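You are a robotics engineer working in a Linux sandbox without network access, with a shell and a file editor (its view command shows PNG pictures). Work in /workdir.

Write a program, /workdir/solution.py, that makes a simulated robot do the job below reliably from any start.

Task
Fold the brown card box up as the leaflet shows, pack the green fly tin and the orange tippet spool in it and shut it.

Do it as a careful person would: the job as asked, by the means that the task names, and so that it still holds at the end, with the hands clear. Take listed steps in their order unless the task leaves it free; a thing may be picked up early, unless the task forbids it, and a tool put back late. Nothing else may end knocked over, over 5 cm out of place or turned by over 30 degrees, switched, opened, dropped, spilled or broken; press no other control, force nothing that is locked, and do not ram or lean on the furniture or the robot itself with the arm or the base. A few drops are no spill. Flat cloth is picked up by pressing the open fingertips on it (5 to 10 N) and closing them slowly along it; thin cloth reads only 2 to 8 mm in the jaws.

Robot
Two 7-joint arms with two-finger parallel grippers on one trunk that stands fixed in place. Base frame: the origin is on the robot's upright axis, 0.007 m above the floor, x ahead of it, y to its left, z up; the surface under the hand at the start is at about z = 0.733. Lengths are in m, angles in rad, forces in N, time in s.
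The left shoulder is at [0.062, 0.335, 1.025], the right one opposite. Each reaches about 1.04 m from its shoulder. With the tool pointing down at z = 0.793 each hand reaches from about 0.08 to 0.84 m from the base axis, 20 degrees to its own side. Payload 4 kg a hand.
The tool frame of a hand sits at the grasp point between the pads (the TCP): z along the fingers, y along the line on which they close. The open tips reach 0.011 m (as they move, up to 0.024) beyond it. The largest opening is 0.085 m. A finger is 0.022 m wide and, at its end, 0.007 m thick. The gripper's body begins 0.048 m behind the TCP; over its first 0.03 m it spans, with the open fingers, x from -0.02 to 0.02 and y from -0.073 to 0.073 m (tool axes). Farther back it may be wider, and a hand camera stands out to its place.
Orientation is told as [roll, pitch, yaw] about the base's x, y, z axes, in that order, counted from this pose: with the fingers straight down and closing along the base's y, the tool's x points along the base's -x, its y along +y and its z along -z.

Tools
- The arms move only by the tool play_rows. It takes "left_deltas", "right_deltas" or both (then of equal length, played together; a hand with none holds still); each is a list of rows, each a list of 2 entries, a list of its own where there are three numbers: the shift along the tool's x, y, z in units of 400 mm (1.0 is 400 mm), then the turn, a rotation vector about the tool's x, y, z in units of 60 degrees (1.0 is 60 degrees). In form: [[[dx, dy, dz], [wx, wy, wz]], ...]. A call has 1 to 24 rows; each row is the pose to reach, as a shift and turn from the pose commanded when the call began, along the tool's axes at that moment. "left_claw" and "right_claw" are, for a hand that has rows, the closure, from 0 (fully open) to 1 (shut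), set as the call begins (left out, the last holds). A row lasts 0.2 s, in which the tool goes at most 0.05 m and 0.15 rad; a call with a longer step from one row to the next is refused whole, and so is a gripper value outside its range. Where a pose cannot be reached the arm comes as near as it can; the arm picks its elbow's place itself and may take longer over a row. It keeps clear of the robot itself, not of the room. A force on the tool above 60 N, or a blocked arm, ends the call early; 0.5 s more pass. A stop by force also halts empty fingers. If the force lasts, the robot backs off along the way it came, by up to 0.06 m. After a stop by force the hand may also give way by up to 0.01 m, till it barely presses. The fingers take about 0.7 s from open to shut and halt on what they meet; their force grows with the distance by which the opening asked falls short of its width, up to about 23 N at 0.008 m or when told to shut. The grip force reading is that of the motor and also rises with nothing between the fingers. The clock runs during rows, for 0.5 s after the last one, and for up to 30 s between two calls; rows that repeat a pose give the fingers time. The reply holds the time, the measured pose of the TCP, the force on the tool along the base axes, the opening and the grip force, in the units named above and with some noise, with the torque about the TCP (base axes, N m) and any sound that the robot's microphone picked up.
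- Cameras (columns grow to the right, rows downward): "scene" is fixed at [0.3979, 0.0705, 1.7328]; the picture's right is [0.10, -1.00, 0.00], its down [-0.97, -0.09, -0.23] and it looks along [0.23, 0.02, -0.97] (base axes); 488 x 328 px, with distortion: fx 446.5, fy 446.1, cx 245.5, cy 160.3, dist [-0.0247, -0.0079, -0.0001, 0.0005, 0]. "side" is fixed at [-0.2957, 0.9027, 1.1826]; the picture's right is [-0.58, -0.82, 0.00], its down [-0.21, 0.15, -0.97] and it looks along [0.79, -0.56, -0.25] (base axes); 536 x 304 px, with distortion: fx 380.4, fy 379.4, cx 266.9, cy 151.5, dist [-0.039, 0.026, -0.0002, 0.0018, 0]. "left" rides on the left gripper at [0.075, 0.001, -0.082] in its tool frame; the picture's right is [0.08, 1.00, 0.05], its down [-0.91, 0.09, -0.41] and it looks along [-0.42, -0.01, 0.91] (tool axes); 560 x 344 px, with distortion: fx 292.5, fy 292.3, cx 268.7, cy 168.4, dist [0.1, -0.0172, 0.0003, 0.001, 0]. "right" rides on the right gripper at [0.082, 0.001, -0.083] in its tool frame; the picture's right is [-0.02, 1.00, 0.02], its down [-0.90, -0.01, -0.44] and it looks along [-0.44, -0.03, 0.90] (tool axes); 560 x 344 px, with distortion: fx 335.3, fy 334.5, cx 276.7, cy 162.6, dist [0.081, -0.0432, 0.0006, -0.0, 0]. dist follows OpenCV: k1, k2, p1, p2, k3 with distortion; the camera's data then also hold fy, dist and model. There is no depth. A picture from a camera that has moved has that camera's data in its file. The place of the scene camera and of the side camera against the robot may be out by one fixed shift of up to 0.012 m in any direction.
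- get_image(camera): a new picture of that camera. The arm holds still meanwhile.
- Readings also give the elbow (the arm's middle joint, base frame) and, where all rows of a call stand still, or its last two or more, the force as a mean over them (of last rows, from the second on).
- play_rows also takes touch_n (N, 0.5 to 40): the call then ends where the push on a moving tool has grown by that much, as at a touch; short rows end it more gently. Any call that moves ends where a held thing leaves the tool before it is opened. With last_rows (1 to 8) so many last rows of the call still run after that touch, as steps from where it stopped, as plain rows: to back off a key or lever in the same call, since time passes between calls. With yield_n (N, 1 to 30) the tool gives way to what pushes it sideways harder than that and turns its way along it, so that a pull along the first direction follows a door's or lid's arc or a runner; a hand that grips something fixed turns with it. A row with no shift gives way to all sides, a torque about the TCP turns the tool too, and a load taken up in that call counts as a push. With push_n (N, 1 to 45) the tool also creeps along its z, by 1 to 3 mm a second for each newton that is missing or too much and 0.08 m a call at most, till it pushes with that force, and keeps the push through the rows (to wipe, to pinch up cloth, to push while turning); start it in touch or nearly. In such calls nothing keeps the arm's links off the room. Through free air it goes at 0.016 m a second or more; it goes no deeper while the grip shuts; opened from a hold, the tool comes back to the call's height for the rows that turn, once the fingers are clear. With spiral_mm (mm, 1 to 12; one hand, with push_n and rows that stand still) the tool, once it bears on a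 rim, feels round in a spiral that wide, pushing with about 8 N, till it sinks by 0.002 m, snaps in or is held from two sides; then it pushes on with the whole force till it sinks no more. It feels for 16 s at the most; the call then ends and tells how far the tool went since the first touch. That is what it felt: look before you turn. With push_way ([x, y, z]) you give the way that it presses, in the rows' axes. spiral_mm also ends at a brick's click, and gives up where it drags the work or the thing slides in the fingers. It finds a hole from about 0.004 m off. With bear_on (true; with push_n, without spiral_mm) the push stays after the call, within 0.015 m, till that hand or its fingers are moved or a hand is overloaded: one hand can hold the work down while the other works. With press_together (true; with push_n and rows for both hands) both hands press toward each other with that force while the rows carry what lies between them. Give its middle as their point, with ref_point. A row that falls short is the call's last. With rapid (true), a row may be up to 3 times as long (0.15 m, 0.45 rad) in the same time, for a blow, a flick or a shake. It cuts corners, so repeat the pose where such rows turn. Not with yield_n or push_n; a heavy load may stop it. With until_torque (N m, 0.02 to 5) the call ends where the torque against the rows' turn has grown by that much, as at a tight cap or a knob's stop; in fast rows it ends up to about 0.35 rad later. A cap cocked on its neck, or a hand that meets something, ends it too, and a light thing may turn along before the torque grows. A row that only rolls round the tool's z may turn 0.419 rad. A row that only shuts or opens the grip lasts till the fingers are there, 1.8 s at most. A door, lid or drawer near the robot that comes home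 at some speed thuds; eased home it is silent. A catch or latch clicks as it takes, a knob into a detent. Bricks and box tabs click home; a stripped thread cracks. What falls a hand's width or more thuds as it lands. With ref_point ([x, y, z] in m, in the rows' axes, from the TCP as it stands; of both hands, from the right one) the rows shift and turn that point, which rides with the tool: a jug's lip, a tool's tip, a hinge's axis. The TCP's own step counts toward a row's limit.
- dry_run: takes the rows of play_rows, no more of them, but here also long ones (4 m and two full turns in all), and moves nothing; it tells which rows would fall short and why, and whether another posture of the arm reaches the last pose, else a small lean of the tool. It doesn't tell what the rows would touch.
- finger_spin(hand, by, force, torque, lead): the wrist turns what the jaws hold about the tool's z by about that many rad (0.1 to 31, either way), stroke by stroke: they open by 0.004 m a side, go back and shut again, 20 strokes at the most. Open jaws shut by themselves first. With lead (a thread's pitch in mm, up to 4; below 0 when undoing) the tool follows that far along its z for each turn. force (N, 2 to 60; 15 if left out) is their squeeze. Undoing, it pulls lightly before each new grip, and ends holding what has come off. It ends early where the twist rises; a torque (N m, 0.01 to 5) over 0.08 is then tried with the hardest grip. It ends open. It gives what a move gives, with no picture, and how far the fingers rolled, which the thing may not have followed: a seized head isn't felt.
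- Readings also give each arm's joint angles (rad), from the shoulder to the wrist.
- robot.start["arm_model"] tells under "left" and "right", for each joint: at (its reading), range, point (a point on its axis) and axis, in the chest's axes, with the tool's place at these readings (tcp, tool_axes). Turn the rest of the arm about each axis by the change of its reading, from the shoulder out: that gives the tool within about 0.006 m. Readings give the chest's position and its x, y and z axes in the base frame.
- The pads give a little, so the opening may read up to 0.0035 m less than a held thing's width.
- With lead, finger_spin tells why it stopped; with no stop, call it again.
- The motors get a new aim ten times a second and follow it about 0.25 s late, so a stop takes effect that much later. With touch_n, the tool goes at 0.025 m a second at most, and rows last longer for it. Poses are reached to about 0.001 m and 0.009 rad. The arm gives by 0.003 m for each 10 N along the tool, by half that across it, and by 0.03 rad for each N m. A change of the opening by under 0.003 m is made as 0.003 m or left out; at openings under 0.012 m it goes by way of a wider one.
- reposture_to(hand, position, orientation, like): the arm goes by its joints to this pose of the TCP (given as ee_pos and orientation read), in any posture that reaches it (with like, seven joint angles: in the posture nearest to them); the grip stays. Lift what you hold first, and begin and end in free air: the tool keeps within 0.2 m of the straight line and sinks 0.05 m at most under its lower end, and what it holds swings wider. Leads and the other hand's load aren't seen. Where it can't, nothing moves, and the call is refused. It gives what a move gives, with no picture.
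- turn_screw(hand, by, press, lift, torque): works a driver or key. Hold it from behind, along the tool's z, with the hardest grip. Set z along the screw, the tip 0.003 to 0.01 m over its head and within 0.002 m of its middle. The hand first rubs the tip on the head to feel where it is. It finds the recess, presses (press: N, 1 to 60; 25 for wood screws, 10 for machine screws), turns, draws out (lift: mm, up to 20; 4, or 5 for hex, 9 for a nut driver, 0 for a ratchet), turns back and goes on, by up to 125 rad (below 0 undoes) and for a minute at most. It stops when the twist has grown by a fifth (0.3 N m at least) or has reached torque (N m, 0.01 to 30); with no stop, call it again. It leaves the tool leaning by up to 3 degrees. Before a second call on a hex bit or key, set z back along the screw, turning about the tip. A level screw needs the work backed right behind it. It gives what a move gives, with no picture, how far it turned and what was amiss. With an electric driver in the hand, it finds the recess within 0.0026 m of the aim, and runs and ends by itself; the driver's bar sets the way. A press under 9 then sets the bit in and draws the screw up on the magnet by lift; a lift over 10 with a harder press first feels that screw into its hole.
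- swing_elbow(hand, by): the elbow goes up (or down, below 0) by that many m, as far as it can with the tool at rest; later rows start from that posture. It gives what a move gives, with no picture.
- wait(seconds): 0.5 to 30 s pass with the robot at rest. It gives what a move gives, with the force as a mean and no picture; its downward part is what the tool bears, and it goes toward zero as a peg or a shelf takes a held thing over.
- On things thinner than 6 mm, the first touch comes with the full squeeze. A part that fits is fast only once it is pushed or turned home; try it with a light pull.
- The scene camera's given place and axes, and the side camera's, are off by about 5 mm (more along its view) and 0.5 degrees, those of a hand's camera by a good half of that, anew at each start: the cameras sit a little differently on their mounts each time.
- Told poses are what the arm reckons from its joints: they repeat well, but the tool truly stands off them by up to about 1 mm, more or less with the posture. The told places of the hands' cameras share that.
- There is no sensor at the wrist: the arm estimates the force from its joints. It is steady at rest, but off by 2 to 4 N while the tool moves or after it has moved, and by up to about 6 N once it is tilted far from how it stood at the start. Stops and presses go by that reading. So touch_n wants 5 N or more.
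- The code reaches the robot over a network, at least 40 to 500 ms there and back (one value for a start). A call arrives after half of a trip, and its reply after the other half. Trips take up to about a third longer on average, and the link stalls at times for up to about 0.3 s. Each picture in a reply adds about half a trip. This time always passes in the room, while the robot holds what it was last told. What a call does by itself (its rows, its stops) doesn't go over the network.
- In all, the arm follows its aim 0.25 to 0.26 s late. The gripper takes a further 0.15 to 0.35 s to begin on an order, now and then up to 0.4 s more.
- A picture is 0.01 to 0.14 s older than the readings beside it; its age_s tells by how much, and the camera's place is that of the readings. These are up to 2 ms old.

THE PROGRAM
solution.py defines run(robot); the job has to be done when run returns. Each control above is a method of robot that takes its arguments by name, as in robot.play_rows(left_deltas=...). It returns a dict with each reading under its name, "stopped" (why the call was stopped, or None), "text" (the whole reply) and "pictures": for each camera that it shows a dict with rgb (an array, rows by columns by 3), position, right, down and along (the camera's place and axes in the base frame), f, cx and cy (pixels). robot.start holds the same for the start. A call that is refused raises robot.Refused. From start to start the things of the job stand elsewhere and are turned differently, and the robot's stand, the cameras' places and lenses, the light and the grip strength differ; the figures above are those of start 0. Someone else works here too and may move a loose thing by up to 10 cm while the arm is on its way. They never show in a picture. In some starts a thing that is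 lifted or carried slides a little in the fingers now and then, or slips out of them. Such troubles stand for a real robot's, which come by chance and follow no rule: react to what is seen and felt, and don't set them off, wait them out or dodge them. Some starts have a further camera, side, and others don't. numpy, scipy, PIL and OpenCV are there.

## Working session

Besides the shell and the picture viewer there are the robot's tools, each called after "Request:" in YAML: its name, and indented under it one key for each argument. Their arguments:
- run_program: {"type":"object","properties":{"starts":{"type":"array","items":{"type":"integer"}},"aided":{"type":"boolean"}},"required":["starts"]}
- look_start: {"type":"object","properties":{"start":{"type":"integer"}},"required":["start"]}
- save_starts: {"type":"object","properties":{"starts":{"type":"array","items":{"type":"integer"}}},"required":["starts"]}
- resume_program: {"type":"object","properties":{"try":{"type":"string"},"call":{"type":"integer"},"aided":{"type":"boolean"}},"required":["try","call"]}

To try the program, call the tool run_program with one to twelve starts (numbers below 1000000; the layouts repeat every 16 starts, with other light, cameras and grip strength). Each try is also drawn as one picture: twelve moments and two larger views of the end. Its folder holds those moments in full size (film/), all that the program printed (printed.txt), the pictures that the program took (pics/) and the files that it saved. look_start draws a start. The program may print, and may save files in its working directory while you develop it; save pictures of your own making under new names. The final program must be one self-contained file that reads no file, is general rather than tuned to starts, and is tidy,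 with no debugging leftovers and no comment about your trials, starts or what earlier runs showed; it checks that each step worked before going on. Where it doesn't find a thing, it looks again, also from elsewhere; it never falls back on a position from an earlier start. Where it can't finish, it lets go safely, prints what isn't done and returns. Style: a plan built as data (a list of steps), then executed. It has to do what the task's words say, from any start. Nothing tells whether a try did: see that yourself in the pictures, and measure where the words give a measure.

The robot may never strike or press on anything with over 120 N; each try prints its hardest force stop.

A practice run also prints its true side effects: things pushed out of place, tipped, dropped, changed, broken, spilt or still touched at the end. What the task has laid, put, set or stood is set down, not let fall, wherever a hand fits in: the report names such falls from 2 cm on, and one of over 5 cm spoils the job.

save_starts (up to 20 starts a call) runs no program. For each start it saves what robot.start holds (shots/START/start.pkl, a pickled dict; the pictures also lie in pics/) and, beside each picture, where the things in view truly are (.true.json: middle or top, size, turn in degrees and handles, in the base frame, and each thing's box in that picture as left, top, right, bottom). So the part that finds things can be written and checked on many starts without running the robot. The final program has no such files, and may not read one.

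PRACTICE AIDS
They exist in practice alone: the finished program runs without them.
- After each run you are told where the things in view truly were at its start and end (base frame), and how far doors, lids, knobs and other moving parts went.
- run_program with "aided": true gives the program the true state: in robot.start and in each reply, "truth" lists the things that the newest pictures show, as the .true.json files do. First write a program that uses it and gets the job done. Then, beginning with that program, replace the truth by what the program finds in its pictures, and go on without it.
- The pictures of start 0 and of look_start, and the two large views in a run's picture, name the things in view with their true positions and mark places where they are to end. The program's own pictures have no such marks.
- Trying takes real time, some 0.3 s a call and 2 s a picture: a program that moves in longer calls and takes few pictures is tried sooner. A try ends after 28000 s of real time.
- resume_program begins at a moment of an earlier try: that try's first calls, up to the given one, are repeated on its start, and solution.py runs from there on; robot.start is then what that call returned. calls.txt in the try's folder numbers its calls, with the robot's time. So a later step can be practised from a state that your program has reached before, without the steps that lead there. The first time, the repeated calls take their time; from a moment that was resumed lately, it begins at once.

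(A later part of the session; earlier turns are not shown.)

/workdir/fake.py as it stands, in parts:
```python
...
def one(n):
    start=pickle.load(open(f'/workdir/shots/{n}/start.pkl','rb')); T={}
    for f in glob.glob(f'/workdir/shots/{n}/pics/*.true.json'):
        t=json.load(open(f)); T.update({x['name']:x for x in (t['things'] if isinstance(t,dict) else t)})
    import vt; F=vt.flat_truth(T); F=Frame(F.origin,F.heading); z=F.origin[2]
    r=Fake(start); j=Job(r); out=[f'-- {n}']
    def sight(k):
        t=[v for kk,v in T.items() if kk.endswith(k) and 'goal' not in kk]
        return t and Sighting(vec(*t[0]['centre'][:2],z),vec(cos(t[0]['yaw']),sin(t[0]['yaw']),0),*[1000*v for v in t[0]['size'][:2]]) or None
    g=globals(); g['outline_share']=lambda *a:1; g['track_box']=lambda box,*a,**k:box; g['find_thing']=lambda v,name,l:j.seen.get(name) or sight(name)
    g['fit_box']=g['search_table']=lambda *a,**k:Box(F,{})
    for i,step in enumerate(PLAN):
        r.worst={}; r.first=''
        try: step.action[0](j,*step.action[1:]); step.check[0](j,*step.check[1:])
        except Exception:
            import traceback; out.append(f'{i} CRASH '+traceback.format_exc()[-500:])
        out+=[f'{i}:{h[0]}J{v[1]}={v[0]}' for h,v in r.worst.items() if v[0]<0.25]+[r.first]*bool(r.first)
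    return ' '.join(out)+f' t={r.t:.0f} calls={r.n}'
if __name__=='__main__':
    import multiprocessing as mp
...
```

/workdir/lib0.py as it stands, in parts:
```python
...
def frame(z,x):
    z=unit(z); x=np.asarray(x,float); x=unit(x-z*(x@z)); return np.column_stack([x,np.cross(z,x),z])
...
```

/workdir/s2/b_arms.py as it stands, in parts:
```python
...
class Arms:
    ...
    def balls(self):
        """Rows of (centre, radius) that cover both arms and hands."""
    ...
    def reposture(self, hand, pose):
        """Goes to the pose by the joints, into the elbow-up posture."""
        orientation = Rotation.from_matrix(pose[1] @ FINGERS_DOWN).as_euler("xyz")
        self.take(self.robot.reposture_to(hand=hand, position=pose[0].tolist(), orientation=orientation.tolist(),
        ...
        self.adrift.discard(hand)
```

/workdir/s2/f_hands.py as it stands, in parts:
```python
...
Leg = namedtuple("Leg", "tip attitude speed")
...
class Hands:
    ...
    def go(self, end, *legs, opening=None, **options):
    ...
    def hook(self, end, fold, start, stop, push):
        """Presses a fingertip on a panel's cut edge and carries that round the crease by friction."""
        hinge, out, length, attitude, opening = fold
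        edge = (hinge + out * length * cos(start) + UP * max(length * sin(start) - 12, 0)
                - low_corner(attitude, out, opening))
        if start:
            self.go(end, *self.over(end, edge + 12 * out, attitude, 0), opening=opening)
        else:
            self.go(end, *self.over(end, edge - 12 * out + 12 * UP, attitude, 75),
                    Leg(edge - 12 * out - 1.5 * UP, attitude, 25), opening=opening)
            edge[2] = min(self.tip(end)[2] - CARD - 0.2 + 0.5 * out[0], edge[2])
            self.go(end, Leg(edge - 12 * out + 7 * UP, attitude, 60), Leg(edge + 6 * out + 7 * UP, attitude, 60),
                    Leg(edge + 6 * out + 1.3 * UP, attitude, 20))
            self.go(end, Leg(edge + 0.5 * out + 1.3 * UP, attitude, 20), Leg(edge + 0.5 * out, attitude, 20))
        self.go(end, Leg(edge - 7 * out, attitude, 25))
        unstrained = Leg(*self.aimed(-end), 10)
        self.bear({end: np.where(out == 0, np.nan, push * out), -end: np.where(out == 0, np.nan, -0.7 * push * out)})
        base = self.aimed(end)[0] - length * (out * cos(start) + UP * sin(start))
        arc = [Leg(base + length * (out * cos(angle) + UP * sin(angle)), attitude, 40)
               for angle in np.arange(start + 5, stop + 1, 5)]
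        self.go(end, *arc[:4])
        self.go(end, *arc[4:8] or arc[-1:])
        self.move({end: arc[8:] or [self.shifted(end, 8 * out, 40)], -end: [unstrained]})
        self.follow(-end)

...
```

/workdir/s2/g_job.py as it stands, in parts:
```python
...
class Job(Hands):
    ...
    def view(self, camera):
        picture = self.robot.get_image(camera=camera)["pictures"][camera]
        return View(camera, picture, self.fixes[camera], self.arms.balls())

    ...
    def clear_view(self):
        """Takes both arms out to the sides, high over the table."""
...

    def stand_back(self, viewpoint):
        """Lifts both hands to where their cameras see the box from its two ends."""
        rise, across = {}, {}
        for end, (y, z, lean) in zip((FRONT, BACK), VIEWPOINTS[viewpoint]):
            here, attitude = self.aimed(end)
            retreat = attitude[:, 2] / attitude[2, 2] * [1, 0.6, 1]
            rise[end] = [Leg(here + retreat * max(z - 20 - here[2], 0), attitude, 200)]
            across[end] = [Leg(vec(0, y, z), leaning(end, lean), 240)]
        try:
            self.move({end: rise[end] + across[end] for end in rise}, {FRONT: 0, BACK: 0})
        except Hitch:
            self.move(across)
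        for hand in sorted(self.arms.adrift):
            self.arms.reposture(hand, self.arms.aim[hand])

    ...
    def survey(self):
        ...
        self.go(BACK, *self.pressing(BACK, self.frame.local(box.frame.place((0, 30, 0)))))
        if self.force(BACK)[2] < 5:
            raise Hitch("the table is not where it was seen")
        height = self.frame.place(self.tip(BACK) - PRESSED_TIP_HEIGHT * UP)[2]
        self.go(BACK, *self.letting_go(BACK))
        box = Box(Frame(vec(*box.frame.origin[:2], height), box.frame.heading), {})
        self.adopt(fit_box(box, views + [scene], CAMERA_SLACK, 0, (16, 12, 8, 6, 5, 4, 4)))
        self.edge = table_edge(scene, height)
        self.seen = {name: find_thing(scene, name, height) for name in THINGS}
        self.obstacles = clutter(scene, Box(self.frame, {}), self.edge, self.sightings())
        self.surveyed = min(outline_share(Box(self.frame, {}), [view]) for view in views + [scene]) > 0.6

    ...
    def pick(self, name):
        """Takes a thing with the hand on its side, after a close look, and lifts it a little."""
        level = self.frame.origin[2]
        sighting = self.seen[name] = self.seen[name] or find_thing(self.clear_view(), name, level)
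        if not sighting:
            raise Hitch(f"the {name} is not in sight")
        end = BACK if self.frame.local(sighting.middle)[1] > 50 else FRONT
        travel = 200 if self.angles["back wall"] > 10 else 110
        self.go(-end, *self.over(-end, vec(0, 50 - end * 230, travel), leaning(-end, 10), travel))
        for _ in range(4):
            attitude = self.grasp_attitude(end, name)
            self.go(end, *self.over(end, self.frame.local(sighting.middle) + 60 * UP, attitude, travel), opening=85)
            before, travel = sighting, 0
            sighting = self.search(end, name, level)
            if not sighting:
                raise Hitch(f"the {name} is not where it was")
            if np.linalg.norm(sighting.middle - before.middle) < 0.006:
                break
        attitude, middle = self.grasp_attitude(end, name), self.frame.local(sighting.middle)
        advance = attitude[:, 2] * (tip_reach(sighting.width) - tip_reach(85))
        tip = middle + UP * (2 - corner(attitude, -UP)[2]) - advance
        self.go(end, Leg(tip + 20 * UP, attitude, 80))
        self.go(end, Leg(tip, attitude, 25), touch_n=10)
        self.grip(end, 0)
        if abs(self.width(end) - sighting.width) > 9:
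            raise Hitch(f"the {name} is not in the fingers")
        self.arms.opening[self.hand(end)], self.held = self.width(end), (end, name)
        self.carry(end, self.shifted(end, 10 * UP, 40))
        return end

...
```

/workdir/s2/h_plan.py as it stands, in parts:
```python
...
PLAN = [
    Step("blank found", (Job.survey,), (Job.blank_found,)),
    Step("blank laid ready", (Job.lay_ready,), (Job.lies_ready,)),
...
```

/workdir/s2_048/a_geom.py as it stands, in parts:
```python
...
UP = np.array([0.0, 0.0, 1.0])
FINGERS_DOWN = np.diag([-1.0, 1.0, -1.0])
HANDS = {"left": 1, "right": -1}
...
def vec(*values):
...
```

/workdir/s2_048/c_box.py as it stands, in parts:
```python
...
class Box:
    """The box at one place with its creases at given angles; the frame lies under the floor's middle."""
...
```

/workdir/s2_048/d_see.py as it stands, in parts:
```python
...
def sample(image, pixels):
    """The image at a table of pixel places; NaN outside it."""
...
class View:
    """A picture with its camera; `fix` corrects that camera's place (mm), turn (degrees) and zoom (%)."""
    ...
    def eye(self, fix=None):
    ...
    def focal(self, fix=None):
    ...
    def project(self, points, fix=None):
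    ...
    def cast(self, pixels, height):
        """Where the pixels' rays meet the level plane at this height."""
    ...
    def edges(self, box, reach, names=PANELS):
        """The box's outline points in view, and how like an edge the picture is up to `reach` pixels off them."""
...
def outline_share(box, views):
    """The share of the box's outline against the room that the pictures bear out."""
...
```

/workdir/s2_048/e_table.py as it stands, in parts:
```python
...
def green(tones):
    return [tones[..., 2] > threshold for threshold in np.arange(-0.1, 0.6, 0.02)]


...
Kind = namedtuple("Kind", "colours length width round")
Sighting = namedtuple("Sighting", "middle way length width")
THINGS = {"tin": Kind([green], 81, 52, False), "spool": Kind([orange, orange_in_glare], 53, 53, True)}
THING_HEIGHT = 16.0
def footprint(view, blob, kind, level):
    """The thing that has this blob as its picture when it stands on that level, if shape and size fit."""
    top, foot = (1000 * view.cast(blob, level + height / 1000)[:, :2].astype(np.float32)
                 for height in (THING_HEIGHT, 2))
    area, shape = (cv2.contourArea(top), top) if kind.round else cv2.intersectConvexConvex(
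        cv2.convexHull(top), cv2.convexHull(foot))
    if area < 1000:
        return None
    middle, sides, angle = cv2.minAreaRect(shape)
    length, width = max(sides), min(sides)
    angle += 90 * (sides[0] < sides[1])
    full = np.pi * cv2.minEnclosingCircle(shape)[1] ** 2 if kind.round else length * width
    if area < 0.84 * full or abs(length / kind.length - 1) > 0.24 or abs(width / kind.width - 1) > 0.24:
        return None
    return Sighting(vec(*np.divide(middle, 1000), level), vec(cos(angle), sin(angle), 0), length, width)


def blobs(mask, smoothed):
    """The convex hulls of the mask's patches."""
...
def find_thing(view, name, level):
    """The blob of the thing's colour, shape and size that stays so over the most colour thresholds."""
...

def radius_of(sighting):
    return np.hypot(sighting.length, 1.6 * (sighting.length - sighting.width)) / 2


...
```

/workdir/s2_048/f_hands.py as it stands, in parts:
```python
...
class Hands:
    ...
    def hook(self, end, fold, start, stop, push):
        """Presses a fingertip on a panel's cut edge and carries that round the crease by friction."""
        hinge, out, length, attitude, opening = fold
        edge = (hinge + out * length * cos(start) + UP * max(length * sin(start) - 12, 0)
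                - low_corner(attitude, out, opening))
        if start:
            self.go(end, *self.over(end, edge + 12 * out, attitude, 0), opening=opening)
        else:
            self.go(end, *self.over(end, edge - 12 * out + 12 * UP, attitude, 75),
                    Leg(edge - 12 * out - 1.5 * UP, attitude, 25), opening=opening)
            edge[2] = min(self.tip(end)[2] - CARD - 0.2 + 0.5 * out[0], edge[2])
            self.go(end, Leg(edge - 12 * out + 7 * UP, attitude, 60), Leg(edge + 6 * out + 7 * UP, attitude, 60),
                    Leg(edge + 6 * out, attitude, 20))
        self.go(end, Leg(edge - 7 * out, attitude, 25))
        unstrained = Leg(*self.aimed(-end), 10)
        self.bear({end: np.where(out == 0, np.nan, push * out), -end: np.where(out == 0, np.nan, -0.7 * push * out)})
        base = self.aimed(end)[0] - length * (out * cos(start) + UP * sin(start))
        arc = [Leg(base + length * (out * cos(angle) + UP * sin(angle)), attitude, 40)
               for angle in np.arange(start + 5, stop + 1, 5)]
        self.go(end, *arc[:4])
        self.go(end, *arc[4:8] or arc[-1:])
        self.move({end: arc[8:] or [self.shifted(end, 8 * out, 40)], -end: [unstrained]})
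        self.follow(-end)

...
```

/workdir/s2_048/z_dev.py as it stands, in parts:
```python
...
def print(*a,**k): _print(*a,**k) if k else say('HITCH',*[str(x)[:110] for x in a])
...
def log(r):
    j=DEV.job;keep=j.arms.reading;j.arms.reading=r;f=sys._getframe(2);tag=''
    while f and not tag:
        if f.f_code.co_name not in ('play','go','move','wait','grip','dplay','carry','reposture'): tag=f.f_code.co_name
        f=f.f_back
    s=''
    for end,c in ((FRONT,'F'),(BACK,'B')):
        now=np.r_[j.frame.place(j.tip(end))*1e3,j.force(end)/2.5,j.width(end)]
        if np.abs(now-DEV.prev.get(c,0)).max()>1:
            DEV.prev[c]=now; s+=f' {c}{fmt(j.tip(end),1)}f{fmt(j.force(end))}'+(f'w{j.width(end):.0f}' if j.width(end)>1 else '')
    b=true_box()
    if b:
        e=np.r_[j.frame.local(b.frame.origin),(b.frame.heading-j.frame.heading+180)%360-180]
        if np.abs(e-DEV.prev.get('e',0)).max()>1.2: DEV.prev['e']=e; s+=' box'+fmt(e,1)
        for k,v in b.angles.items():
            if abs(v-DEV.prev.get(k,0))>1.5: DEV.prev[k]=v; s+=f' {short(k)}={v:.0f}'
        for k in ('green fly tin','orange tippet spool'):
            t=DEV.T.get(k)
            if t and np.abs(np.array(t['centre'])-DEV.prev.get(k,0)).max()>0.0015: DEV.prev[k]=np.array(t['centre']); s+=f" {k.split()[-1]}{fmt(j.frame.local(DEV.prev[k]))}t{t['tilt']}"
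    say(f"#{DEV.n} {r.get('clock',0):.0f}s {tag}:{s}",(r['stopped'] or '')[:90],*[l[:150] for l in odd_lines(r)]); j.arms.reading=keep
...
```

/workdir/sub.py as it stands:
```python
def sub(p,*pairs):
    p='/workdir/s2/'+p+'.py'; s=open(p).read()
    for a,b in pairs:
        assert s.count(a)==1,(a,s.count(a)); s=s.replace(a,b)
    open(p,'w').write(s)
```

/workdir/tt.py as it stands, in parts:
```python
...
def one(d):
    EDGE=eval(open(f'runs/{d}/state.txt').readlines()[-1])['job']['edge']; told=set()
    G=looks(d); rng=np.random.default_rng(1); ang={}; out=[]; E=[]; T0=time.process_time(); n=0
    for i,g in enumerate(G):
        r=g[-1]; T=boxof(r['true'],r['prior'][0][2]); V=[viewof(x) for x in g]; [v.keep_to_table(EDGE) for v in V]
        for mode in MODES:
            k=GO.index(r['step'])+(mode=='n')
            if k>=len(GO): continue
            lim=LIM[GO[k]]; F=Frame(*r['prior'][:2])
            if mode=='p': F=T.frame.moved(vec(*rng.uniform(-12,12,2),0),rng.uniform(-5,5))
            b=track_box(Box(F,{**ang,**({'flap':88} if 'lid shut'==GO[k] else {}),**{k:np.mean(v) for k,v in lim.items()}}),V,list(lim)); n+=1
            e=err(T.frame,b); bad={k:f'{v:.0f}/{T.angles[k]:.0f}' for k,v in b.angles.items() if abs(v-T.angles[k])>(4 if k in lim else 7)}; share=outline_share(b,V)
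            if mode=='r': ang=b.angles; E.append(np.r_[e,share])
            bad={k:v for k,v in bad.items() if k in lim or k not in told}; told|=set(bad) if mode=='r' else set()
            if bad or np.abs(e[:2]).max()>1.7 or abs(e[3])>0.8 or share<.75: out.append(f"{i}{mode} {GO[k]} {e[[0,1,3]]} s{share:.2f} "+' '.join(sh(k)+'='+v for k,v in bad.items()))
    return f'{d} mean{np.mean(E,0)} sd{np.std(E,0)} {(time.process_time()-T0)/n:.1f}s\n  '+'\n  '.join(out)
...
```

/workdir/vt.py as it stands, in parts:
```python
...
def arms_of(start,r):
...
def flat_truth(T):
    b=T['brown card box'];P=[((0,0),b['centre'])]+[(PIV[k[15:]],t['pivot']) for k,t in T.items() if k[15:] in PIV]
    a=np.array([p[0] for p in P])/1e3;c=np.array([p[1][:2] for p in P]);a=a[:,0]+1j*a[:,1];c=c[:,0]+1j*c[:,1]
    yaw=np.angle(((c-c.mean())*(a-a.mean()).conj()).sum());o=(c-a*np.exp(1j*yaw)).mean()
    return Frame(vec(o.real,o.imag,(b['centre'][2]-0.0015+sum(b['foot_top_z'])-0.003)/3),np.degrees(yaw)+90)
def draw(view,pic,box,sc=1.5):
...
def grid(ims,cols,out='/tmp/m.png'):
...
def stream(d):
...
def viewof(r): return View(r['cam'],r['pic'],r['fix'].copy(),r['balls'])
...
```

View /tmp/m.png

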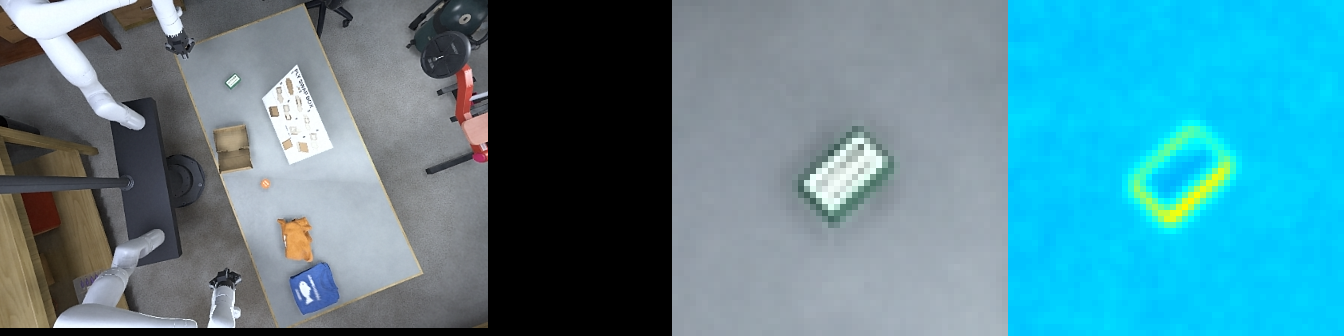

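```bash
cd /workdir && python3 - <<'E'
from sub import sub
sub('f_hands',('''                    Leg(edge + 6 * out + 1.3 * UP, attitude, 20))
            self.go(end, Leg(edge + 0.5 * out + 1.3 * UP, attitude, 20), Leg(edge + 0.5 * out, attitude, 20))
''','''                    Leg(edge + 6 * out, attitude, 20))
'''))
from vt import *
import os
for d in sorted(os.listdir('runs')):
    if d[:3] not in ('047','048','049'): continue
    st=[eval(l) for l in open(f'runs/{d}/state.txt').readlines()[:2]][1]['job']
    R=[r for r in stream(d) if r['step']=='blank found'][-7:]
    b=Box(st['frame'],{}); o=[]
    for r in R:
        v=View(r['cam'],r['pic'],st['fixes'][r['cam']],r['balls']); o.append(outline_share(b,[v]))
    if min(o)<0.85: print(d,np.round(o,2),[len(View(r['cam'],r['pic'],st['fixes'][r['cam']],r['balls']).edges(b,2)[0]) for r in R])
r=[r for r in stream('049_start32') if r['cam']=='scene'][1]; v=viewof(r); lv=r['prior'][0][2]
print('mm/px',1000*(v.eye()[2]-lv)/v.focal()[0])
c=np.array(r['T']['green fly tin']['centre']); p=v.project(c[None])[0]
for t,m in zip(np.arange(-.1,.6,.02),green(v.tones)):
    for b in blobs(m,False):
        if np.linalg.norm(b.mean(0)-p)<6:
            top=1000*v.cast(b,lv+.016)[:,:2].astype(np.float32); s=cv2.minAreaRect(top)[1]; print(round(t,2),np.round(s),round(cv2.contourArea(top)/s[0]/s[1],2),footprint(v,b,THINGS['tin'],lv) is not None)
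E
```

```text
047_start1 [0.88 0.81 0.81 0.94 0.83 0.98 0.85] [292, 168, 166, 133, 129, 168, 160]
047_start10 [0.91 0.9  0.84 0.99 0.88 0.91 0.84] [292, 169, 179, 127, 144, 161, 160]
047_start9 [0.97 0.89 0.96 0.93 1.   0.79 1.  ] [292, 133, 182, 124, 136, 105, 172]
048_start17 [0.88 0.83 0.74 1.   0.81 0.96 0.76] [291, 158, 156, 120, 133, 160, 150]
049_start18 [0.91 0.95 0.84 1.   0.92 0.98 0.96] [292, 150, 196, 125, 147, 127, 201]
049_start25 [0.95 0.81 0.92 0.86 0.98 0.78 0.97] [291, 140, 176, 109, 141, 111, 156]
mm/px 5.760283897759582
0.08 [107.  80.] 0.92 False
0.1 [98. 72.] 0.93 False
0.12 [97. 72.] 0.91 False
0.14 [90. 63.] 0.96 True
0.16 [58. 93.] 0.67 False
0.18 [93. 44.] 0.68 False
0.2 [91. 41.] 0.63 False
0.22 [85. 27.] 0.65 False
```

Request:
save_starts:
  starts: [200,201,202,203,204,205,206,207,208,209,210,211,212,213,214,215,216,217,218,219]

```text
shots/200: start.pkl, pics/000_scene.true.json, pics/000_right.true.json, pics/000_left.true.json, pics/000_side.true.json
shots/201: start.pkl, pics/000_scene.true.json, pics/000_right.true.json, pics/000_left.true.json, pics/000_side.true.json
shots/202: start.pkl, pics/000_scene.true.json, pics/000_right.true.json, pics/000_left.true.json, pics/000_side.true.json
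shots/203: start.pkl, pics/000_scene.true.json, pics/000_right.true.json, pics/000_left.true.json, pics/000_side.true.json
shots/204: start.pkl, pics/000_scene.true.json, pics/000_right.true.json, pics/000_left.true.json, pics/000_side.true.json
shots/205: start.pkl, pics/000_scene.true.json, pics/000_right.true.json, pics/000_left.true.json, pics/000_side.true.json
shots/206: start.pkl, pics/000_scene.true.json, pics/000_right.true.json, pics/000_left.true.json, pics/000_side.true.json
shots/207: start.pkl, pics/000_scene.true.json, pics/000_right.true.json, pics/000_left.true.json, pics/000_side.true.json
shots/208: start.pkl, pics/000_scene.true.json, pics/000_right.true.json, pics/000_left.true.json, pics/000_side.true.json
shots/209: start.pkl, pics/000_scene.true.json, pics/000_right.true.json, pics/000_left.true.json, pics/000_side.true.json
shots/210: start.pkl, pics/000_scene.true.json, pics/000_right.true.json, pics/000_left.true.json, pics/000_side.true.json
shots/211: start.pkl, pics/000_scene.true.json, pics/000_right.true.json, pics/000_left.true.json, pics/000_side.true.json
shots/212: start.pkl, pics/000_scene.true.json, pics/000_right.true.json, pics/000_left.true.json, pics/000_side.true.json
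shots/213: start.pkl, pics/000_scene.true.json, pics/000_right.true.json, pics/000_left.true.json, pics/000_side.true.json
shots/214: start.pkl, pics/000_scene.true.json, pics/000_right.true.json, pics/000_left.true.json, pics/000_side.true.json
shots/215: start.pkl, pics/000_scene.true.json, pics/000_right.true.json, pics/000_left.true.json, pics/000_side.true.json
shots/216: start.pkl, pics/000_scene.true.json, pics/000_right.true.json, pics/000_left.true.json, pics/000_side.true.json
shots/217: start.pkl, pics/000_scene.true.json, pics/000_right.true.json, pics/000_left.true.json, pics/000_side.true.json
shots/218: start.pkl, pics/000_scene.true.json, pics/000_right.true.json, pics/000_left.true.json, pics/000_side.true.json
shots/219: start.pkl, pics/000_scene.true.json, pics/000_right.true.json, pics/000_left.true.json, pics/000_side.true.json
```

Request:
save_starts:
  starts: [220,221,222,223,224,225,226,227,228,229,230,231,232,233,234,235,236,237,238,239]

```text
shots/220: start.pkl, pics/000_scene.true.json, pics/000_right.true.json, pics/000_left.true.json, pics/000_side.true.json
shots/221: start.pkl, pics/000_scene.true.json, pics/000_right.true.json, pics/000_left.true.json, pics/000_side.true.json
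shots/222: start.pkl, pics/000_scene.true.json, pics/000_right.true.json, pics/000_left.true.json, pics/000_side.true.json
shots/223: start.pkl, pics/000_scene.true.json, pics/000_right.true.json, pics/000_left.true.json, pics/000_side.true.json
shots/224: start.pkl, pics/000_scene.true.json, pics/000_right.true.json, pics/000_left.true.json, pics/000_side.true.json
shots/225: start.pkl, pics/000_scene.true.json, pics/000_right.true.json, pics/000_left.true.json, pics/000_side.true.json
shots/226: start.pkl, pics/000_scene.true.json, pics/000_right.true.json, pics/000_left.true.json, pics/000_side.true.json
shots/227: start.pkl, pics/000_scene.true.json, pics/000_right.true.json, pics/000_left.true.json, pics/000_side.true.json
shots/228: start.pkl, pics/000_scene.true.json, pics/000_right.true.json, pics/000_left.true.json, pics/000_side.true.json
shots/229: start.pkl, pics/000_scene.true.json, pics/000_right.true.json, pics/000_left.true.json, pics/000_side.true.json
shots/230: start.pkl, pics/000_scene.true.json, pics/000_right.true.json, pics/000_left.true.json, pics/000_side.true.json
shots/231: start.pkl, pics/000_scene.true.json, pics/000_right.true.json, pics/000_left.true.json, pics/000_side.true.json
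shots/232: start.pkl, pics/000_scene.true.json, pics/000_right.true.json, pics/000_left.true.json, pics/000_side.true.json
shots/233: start.pkl, pics/000_scene.true.json, pics/000_right.true.json, pics/000_left.true.json, pics/000_side.true.json
shots/234: start.pkl, pics/000_scene.true.json, pics/000_right.true.json, pics/000_left.true.json, pics/000_side.true.json
shots/235: start.pkl, pics/000_scene.true.json, pics/000_right.true.json, pics/000_left.true.json, pics/000_side.true.json
shots/236: start.pkl, pics/000_scene.true.json, pics/000_right.true.json, pics/000_left.true.json, pics/000_side.true.json
shots/237: start.pkl, pics/000_scene.true.json, pics/000_right.true.json, pics/000_left.true.json, pics/000_side.true.json
shots/238: start.pkl, pics/000_scene.true.json, pics/000_right.true.json, pics/000_left.true.json, pics/000_side.true.json
shots/239: start.pkl, pics/000_scene.true.json, pics/000_right.true.json, pics/000_left.true.json, pics/000_side.true.json
```

```bash
cd /workdir && cat > st.py <<'E'
from vt import *
import multiprocessing as mp, os
NM={'tin':'green fly tin','spool':'orange tippet spool'}
def load(n):
    s=pickle.load(open(f'shots/{n}/start.pkl','rb')); T={}
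    for f in glob.glob(f'shots/{n}/pics/*.true.json'):
        j=json.load(open(f))
        for t in (j['things'] if isinstance(j,dict) else j): T[t['name']]=t
    return s,T
def margins(v,name,level,c):
    kind=THINGS[name]; o=[]
    for colour in kind.colours:
        F=[s for s in (footprint(v,b,kind,level) for m in colour(v.tones) for b in blobs(m,kind.round)) if s]
        good=[s for s in F if np.linalg.norm((s.middle-c)[:2])<0.04]; bad=[s for s in F if np.linalg.norm((s.middle-c)[:2])>=0.04]
        o.append((len(good),max([sum(np.linalg.norm(a.middle-b.middle)<.008 for b in bad) for a in bad],default=0)))
    return o
def one(n):
    s,T=load(n); balls=arms_of(s,{}).balls(); out=[]; k=0
    for cam in ('scene','left','right'):
        v=View(cam,s['pictures'][cam],np.zeros(7),balls)
        for name in NM:
            t=T.get(NM[name])
            if not t: continue
            c=np.array(t['centre']); level=t['foot_top_z'][0]
            px=v.project(c[None]+np.array([[a,b,0] for a in(-.04,0,.04) for b in (-.04,0,.04)]))
            vis=np.isfinite(sample(v.tones,px[None])).all(); k+=vis
            m=margins(v,name,level,c)
            if vis and max(g for g,b in m)<MIN or max(b for g,b in m)>=3: out.append(f"{n} {cam} {name} vis={int(vis)} {m} {1000*(v.eye()[2]-level)/v.focal()[0]:.1f}mm/px".replace('np.int64',''))
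    return out,k
if __name__=='__main__':
    MIN=int(sys.argv[1]); K=0
    for o,k in mp.Pool(2).imap(one,sorted(os.listdir('shots'),key=int)):
        K+=k
        if o: print('\n'.join(o))
    print(K)
E
time python3 st.py 5
```

```text
14 scene tin vis=1 [(4, 0)] 3.3mm/px
16 scene tin vis=1 [(4, 0)] 3.3mm/px
17 scene tin vis=1 [(4, 0)] 3.0mm/px
233 scene tin vis=0 [(0, (3))] 2.2mm/px
115
real	0m5.363s
user	0m9.888s
sys	0m0.247s
```

```bash
cd /workdir && python3 - <<'E'
from sub import sub
sub('e_table',('''    if area < 0.84 * full or abs(length / kind.length - 1) > 0.24 or abs(width / kind.width - 1) > 0.24:
        return None
''','''    blur = 1000 * (view.eye()[2] - level) / view.focal()[0]
    size = vec(kind.length, kind.width)
    if area < 0.84 * full or np.any(np.abs(vec(length, width) - size - blur) > 0.22 * size + blur):
        return None
'''),
('''    return [tones[..., 2] > threshold for threshold in np.arange(-0.1, 0.6, 0.02)]
''','''    return [tones[..., 2] > threshold for threshold in np.arange(-0.1, 0.6, 0.015)]


def dark_green(tones):
    shade = cv2.blur(np.nan_to_num(tones[..., 1], nan=5), (31, 31)) - tones[..., 1]
    tint = np.where(tones[..., 2] > np.nanmedian(tones[..., 2]) + 0.04, tones[..., 2] + 0.4 * shade, -1)
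    return [tint > threshold for threshold in np.arange(0, 0.6, 0.015)]
'''),('Kind([green], 81','Kind([green, dark_green], 81'),
('''def radius_of(''','''def first_sighting(views, name, level):
    return next(filter(None, (find_thing(view, name, level) for view in views)), None)


def radius_of('''))
sub('g_job',('''    def stand_back(''','''    def overviews(self):
        """Pictures of the whole table, from overhead and from each hand high over its side, in changing order."""
        scene = self.clear_view()
        if self.attempt < 2:
            yield scene
        for hand, side in HANDS.items():
            place = vec(0.5, side * (0.24 + 0.08 * self.attempt), self.frame.origin[2] + 0.3)
            self.arms.reposture(hand, (place, FINGERS_DOWN))
            yield self.view(hand)
        yield scene

    def stand_back('''),
('{name: find_thing(scene, name, height) for name in THINGS}','{name: first_sighting([scene] + views, name, height) for name in THINGS}'),
('self.seen[name] or find_thing(self.clear_view(), name, level)','self.seen[name] or first_sighting(self.overviews(), name, level)'),
('min(outline_share(Box(self.frame, {}), [view]) for view in views + [scene]) > 0.6','outline_share(Box(self.frame, {}), views) > 0.75'))
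from vt import *
d='049_start25'
st=[eval(l) for l in open(f'runs/{d}/state.txt').readlines()[:2]][1]['job']
R=[r for r in stream(d) if r['step']=='blank found']; b=Box(st['frame'],{})
V=[View(r['cam'],r['pic'],st['fixes'][r['cam']],r['balls']) for r in R]
print([(round(outline_share(b,[v]),2).item(),r['pic'].get('age_s')) for v,r in zip(V,R)])
k=int(np.argmin([outline_share(b,[v]) for v in V])); grid([draw(V[i],R[i]['pic'],b,1.2) for i in (k,(k+7)%14)],2)
E
python3 st.py 6; python3 ft.py | grep -v "clear_view scene .* e=[0-3]\?[0-9]\.[0-9] [0-9]"
```

```text
[(0.94, 0.074), (0.84, 0.029), (0.92, 0.029), (0.87, 0.052), (0.96, 0.029), (0.57, 0.052), (0.98, 0.029), (0.95, 0.092), (0.81, 0.024), (0.92, 0.034), (0.86, 0.034), (0.98, 0.044), (0.78, 0.034), (0.97, 0.044)]
4 scene tin vis=0 [(0, (1)), (0, (4))] 2.3mm/px
205 scene tin vis=0 [(0, (3)), (0, 0)] 2.6mm/px
233 scene tin vis=0 [(0, (3)), (0, 0)] 2.2mm/px
115
047_start0 357 pick left tin e=5.4 84x51/54
047_start0 369 pick left tin e=5.4 84x51/54
048_start22 331 search left tin e=4.5 73x46/47
049_start32 3 clear_view scene spool e=99.0 
56 383 2.251966090113445
```

View /tmp/m.png

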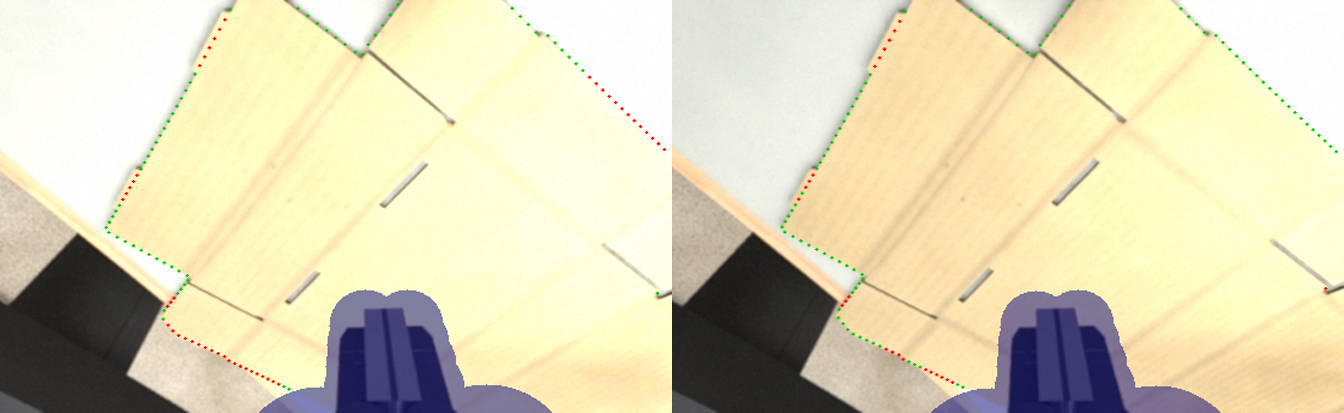

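```bash
cd /workdir && ./B; python3 fake.py 0 | tail -1; wc -l solution.py s2/*; cat F; cat S
```

```text
-- 0 t=612 calls=315
  1596 solution.py
    73 s2/a_geom.py
   150 s2/b_arms.py
   109 s2/c_box.py
   206 s2/d_see.py
   166 s2/e_table.py
   192 s2/f_hands.py
   513 s2/g_job.py
    54 s2/h_plan.py
   130 s2/z_dev.py
  3189 total
#!/bin/bash
# final build (no dev part)
cd /workdir; cat s2/[a-y]_*.py > solution.py; python3 -m py_compile solution.py; python3 lint.py solution.py -u; awk 'length>120{print FILENAME": "FNR": "length}' s2/[a-y]_*.py
#!/bin/bash
# summary of run number $1
for d in /workdir/runs/$1_*; do echo "-- $(basename $d): $(awk '/^==/{s=$2} /HITCH|FAIL|CRASH|!!|real|DONE|Error/{printf "[%s] %s; ", s, substr($0,1,100)}' $d/log.txt | tr -s ' ')"; echo "   looks/step: $(awk '/^==/{s=$2} /^   seen/{c[s]++} END{for(k in c) if(c[k]>1) printf "%s:%s ",k,c[k]}' $d/log.txt)"; done
```

```bash
cd /workdir && cat s2/a_geom.py s2/b_arms.py s2/c_box.py
```

```text
"""Folds the card mailer box, packs the fly tin and the tippet spool in it and shuts it.

Poses of the base frame are in metres. Places on the box are in millimetres of the box's own frame,
angles in degrees. The hand at the box's front end is called FRONT, the one at its lid end BACK.
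"""
from collections import namedtuple
from contextlib import suppress
from itertools import product

import cv2
import numpy as np
from scipy.spatial.transform import Rotation

# ---------------------------------------------------------------- geometry

UP = np.array([0.0, 0.0, 1.0])
FINGERS_DOWN = np.diag([-1.0, 1.0, -1.0])
HANDS = {"left": 1, "right": -1}
FRONT, BACK = -1, 1


def vec(*values):
    return np.array(values, float)


def unit(v):
    return v / np.linalg.norm(v, axis=-1, keepdims=True)


def cos(degrees):
    return np.cos(np.radians(degrees))


def sin(degrees):
    return np.sin(np.radians(degrees))


def tan(degrees):
    return np.tan(np.radians(degrees))


def rotation(vector):
    return cv2.Rodrigues(np.asarray(vector, float))[0]


def rotation_vector(matrix):
    return Rotation.from_matrix(matrix).as_rotvec()


def axes_from(z, x):
    """Right-handed axes with the given z and with x as near as can be to the given one."""
    z = unit(z)
    x = unit(x - z * (x @ z))
    return np.column_stack([x, np.cross(z, x), z])


class Frame:
    """A frame on the table in mm, with y along the heading and x to the side where the robot is."""

    def __init__(self, origin, heading):
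        self.origin, self.heading = np.array(origin, float), heading
        y = vec(cos(heading), sin(heading), 0)
        x = np.cross(y, UP)
        self.axes = np.column_stack([x if x[0] < 0 else -x, y, UP])

    def place(self, points):
        return self.origin + np.asarray(points, float) @ self.axes.T / 1000

    def local(self, points):
        return (points - self.origin) @ self.axes * 1000

    def moved(self, shift, turn=0.0):
        return Frame(self.place(shift), self.heading + turn)


# ---------------------------------------------------------------- the arms

class ArmModel:
    """Forward and inverse kinematics of one arm in the base frame."""

    def __init__(self, start, hand):
        model = start["arm_model"][hand]
        chest, axes = np.array(start["chest position"]), np.array(start["chest axes"])
        self.at = np.array(model["at"])
        self.low, self.high = np.array(model["range"]).T
        self.points = chest + np.array(model["point"]) @ axes
        self.axes = np.array([unit(a) for a in model["axis"]]) @ axes
        self.tcp = chest + np.array(model["tcp"]) @ axes
        self.tool = (np.array(model["tool_axes"]) @ axes).T

    def forward(self, joints):
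        """Tool position and axes, and the joints' points and axes."""
        turn, shift, points, axes = np.eye(3), np.zeros(3), [], []
        for point, axis, angle in zip(self.points, self.axes, joints - self.at):
            points.append(turn @ point + shift)
            axes.append(turn @ axis)
            turn = turn @ rotation(axis * angle)
            shift = points[-1] - turn @ point
        return turn @ self.tcp + shift, turn @ self.tool, np.array(points), np.array(axes)

    def inverse(self, pose, seed, upright=0.0):
        """Joints near the seed for a pose, and the miss; `upright` draws the elbow over the arm."""
        joints = np.array(seed, float)
        for _ in range(60):
            position, tool, points, axes = self.forward(joints)
            error = np.r_[pose[0] - position, 0.3 * rotation_vector(pose[1] @ tool.T)]
            jacobian = np.vstack([np.cross(axes, position - points).T, 0.3 * axes.T])
            inverse = jacobian.T @ np.linalg.inv(jacobian @ jacobian.T + 1e-4 * np.eye(6))
            wish = -upright * joints * [0, 0, 1, 0, 0, 0, 0]
            step = inverse @ (error - jacobian @ wish) + wish
            joints = np.clip(joints + step / max(1.0, np.abs(step).max() / 0.4), self.low, self.high)
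            if np.abs(step).max() < 1e-3:
                break
        return joints, np.linalg.norm(error)

    def margin(self, joints):
        return min((joints - self.low).min(), (self.high - joints).min())

    def posture(self, pose):
        """The elbow-up joints for a pose."""
        seeds = [vec(0, 0.7, 0, 1.4, 0, 1.0, roll) for roll in (0.0, -2.0, 2.0)]
        found = [self.inverse(pose, seed, upright=1.0) for seed in seeds]
        return min(found, key=lambda f: 100 * f[1] - self.margin(f[0]))[0]


class Hitch(Exception):
    """A step did not go as planned."""


def tip_reach(opening):
    """How far the fingertips reach beyond the TCP at this opening (mm)."""
    return np.sqrt(57.5 ** 2 - (opening / 2 - 5.7) ** 2) - 33.0


def hand_balls(opening):
    """Rows of (centre, radius) in mm of the tool frame that cover a hand."""
    tip, half = tip_reach(opening), opening / 2
    finger = [(x, half + 6, tip - back, 9) for x in (-6, 6) for back in range(6, 45, 8)]
    finger += [(0, half + 16, tip - 45, 16), (0, 0.3 * half + 38, -52, 24), (0, 15, -60, 24)]
    body = [(0, 0, -100, 48), (0, 0, -150, 52), (75, 0, -100, 35)]
    return np.array(body + [(x, side * y, z, radius) for x, y, z, radius in finger for side in (-1, 1)])


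def between(a, b, step, turn=0.14):
    """Evenly spaced poses from a (left out) to b."""
    swing = rotation_vector(a[1].T @ b[1])
    count = int(np.ceil(max(1, np.linalg.norm(b[0] - a[0]) / step, np.linalg.norm(swing) / turn)))
    return [(a[0] + (b[0] - a[0]) * k / count, a[1] @ rotation(swing * k / count))
            for k in range(1, count + 1)]


class Arms:
    """Moves the hands through absolute poses of the base frame and keeps the latest readings."""

    def __init__(self, robot):
        self.robot = robot
        self.reading = robot.start
        self.model = {hand: ArmModel(robot.start, hand) for hand in ("left", "right")}
        self.aim = {hand: self.pose(hand) for hand in self.model}
        self.opening = {hand: self.width(hand) for hand in self.model}
        self.clicks, self.adrift = 0, set()

    def pose(self, hand):
        turn = Rotation.from_euler("xyz", self.reading[hand + "_orientation"]).as_matrix()
        return np.array(self.reading[hand + "_ee_pos"]), turn @ FINGERS_DOWN

    def joints(self, hand):
        return np.array(self.reading[hand + "_joint angles"])

    def width(self, hand):
        return 1000 * self.reading[hand + "_gripper_width"]

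    def force(self, hand):
        return np.array(self.reading.get(hand + "_mean force", self.reading[hand + "_contact_force"]))

    def balls(self):
        """Rows of (centre, radius) that cover both arms and hands."""
        balls = []
        for hand, model in self.model.items():
            position, tool = self.pose(hand)
            balls += [vec(*(position + tool @ ball[:3]), ball[3]) for ball in hand_balls(self.width(hand)) / 1000]
            joints = [*model.forward(self.joints(hand))[2][[1, 3, 5]], position - 0.2 * tool[:, 2]]
            balls += [vec(*point, 0.065) for a, b in zip(joints, joints[1:]) for point in np.linspace(a, b, 9)]
        return np.array(balls)

    def take(self, reply):
        self.reading = reply
        self.clicks += reply["text"].count("click")

    def play(self, rows, openings, **options):
        """Plays the rows of one or both hands so that they end together."""
        count = max(map(len, rows.values()))
        rows = {hand: [poses[((k + 1) * len(poses) - 1) // count] for k in range(count)]
                for hand, poses in rows.items()}
        for first in range(0, count, 24):
            call = dict(options)
            for hand, poses in rows.items():
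                origin, axes = self.aim[hand]
                call[hand + "_deltas"] = [
                    [(axes.T @ (position - origin) / 0.4).tolist(),
                     (rotation_vector(axes.T @ tool) / (np.pi / 3)).tolist()]
                    for position, tool in poses[first:first + 24]]
                if first == 0 and hand in openings:
                    call[hand + "_claw"] = float(np.clip(1 - openings[hand] / 85, 0, 1))
            self.take(self.robot.play_rows(**call))
            for hand, poses in rows.items():
                self.aim[hand] = poses[first:first + 24][-1]
            if self.reading["stopped"] or "hand out of reach" in self.reading["text"]:
                halted = set(HANDS if self.reading["stopped"] else rows)
                self.adrift |= halted
                self.aim.update({hand: self.pose(hand) for hand in halted})
                raise Hitch(self.reading["stopped"] or "out of reach")

    def wait(self, seconds):
        self.take(self.robot.wait(seconds=seconds))

    def reposture(self, hand, pose):
        """Goes to the pose by the joints, into the elbow-up posture."""
        orientation = Rotation.from_matrix(pose[1] @ FINGERS_DOWN).as_euler("xyz")
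        self.take(self.robot.reposture_to(hand=hand, position=pose[0].tolist(), orientation=orientation.tolist(),
                                          like=self.model[hand].posture(pose).tolist()))
        self.aim[hand] = self.pose(hand) if self.reading["stopped"] else pose
        self.adrift.discard(hand)


# ---------------------------------------------------------------- the box

Panel = namedtuple("Panel", "parent hinge out outline")
CARD = 3.0
SIDES = {"far": -1, "near": 1}


def blank_panels():
    """The flat blank: each panel's parent, a point of its crease, its way out from there and its outline."""
    def across(parent, start, end, width, end_width):
        outline = [(width, start), (end_width, end), (-end_width, end), (-width, start)]
        return Panel(parent, vec(0, start, 0), vec(0, np.sign(end), 0), outline)

    panels = {
        "floor": across(None, -64, 64, 91.5, 91.5),
        "front wall": across("floor", -64, -119.3, 92.5, 92.5),
        "wall top": across("front wall", -119.3, -126.2, 89, 88.5),
        "inner wall": across("wall top", -126.2, -178.5, 88.5, 86),
        "back wall": across("floor", 64, 119.2, 90, 90),
        "lid": across("back wall", 119.2, 237.3, 87.5, 87.5),
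        "flap": across("lid", 237.3, 283.5, 81, 70),
    }
    ear = [(92.5, 60.6), (144.6, 60.6), (144.6, 104), (134, 120), (92.5, 120)]
    wing = [(87, 123), (98, 129), (119, 148), (133, 178), (133, 212), (87, 230)]
    wall = [(91.5, -60.6), (146.8, -60.6), (146.8, 60.6), (91.5, 60.6)]
    for name, side in SIDES.items():
        out = vec(side, 0, 0)
        panels[name + " side"] = Panel("floor", 91.5 * out, out, np.multiply(wall, (side, 1)))
        panels[name + " wing"] = Panel("lid", 87 * out, out, np.multiply(wing, (side, 1)))
        for end_name, end in (("front", -1), ("back", 1)):
            panels[f"{name} {end_name} ear"] = Panel(
                name + " side", vec(0, 60.6 * end, 0), vec(0, end, 0), np.multiply(ear, (side, end)))
    return panels


PANELS = blank_panels()


def panel_solids():
    """Each panel's bounding planes, and rows of (panel, point, edge normal, face normal) along all rims."""
    planes, rims = [], []
    for index, panel in enumerate(PANELS.values()):
        corners = np.array([vec(x, y, 0) for x, y in panel.outline])
        bounds = [vec(0, 0, 1, CARD), vec(0, 0, -1, 0)]
        for a, b in zip(corners, np.roll(corners, -1, axis=0)):
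            normal = unit(np.cross(b - a, UP))
            normal *= np.sign(normal @ (a - corners.mean(0)))
            bounds.append(vec(*normal, normal @ a))
            count = int(np.linalg.norm(b - a) / 5)
            for point in np.linspace(a, b, 2 * count + 1)[1::2]:
                rims += [vec(index, *point, *normal, *-UP), vec(index, *(point + CARD * UP), *normal, *UP)]
        planes.append(bounds + bounds[-1:] * (8 - len(bounds)))
    return np.array(planes), np.array(rims)


PLANES, RIMS = panel_solids()
RIM_PANEL = RIMS[:, 0].astype(int)


def families(names):
    """These panels and all that hang from them."""
    children = [child for child, panel in PANELS.items() if panel.parent in names]
    return set(names) | families(children) if children else set(names)


class Box:
    """The box at one place with its creases at given angles; the frame lies under the floor's middle."""

    def __init__(self, frame, angles):
        self.frame, self.angles = frame, {**dict.fromkeys(PANELS, 0.0), **angles}
        placed = {None: (frame.axes, 1000 * frame.origin)}
        for name, panel in PANELS.items():
            turn, shift = placed[panel.parent]
            x, y, _ = panel.out * np.radians(self.angles[name])
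            folded = turn @ rotation([y, -x, 0])
            placed[name] = folded, shift + (turn - folded) @ (panel.hinge + CARD / 2 * UP)
        self.turns, self.shifts = map(np.array, zip(*(placed[name] for name in PANELS)))

    def folded(self, angles):
        return Box(self.frame, {**self.angles, **angles})

    def turned(self, rims, column):
        return np.einsum("nij,nj->ni", self.turns[RIM_PANEL[rims]], RIMS[rims, column:column + 3])

    def points(self, rims):
        return (self.turned(rims, 1) + self.shifts[RIM_PANEL[rims]]) / 1000

    def first_hit(self, eye, rays):
        """How far each ray from the eye goes before it meets card."""
        normals = np.einsum("pij,pkj->kpi", self.turns, PLANES[..., :3])
        gaps = PLANES[..., 3].T / 1000 + (normals * (self.shifts / 1000 - eye)).sum(-1)
        slopes = normals @ rays.T + 1e-12
        reach = gaps[..., None] / slopes
        enter = np.where(slopes < 0, reach, 0).max(0)
        leave = np.where(slopes > 0, reach, np.inf).min(0)
        return np.where(enter < leave, enter, np.inf).min(0)

    def contour(self, eye, names=PANELS):
        """The rim points seen as outlines from the eye, their outward ways, and which have no card behind."""
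        rims = np.flatnonzero(np.array([name in names for name in PANELS])[RIM_PANEL])
        sight, edge, face = self.points(rims) - eye, self.turned(rims, 4), self.turned(rims, 7)
        on_edge, on_face = (sight * edge).sum(1), (sight * face).sum(1)
        keep = on_edge * on_face < 0
        outward = unit((edge * np.abs(on_face)[:, None] + face * np.abs(on_edge)[:, None])[keep])
        close, wide = (self.first_hit(eye, unit(sight[keep] + aside * outward)) for aside in (0.0008, 0.0035))
        seen = np.minimum(close, wide) > np.linalg.norm(sight[keep], axis=1) + 0.012
        return rims[keep][seen], outward[seen], np.isinf(np.minimum(close, wide)[seen])
```

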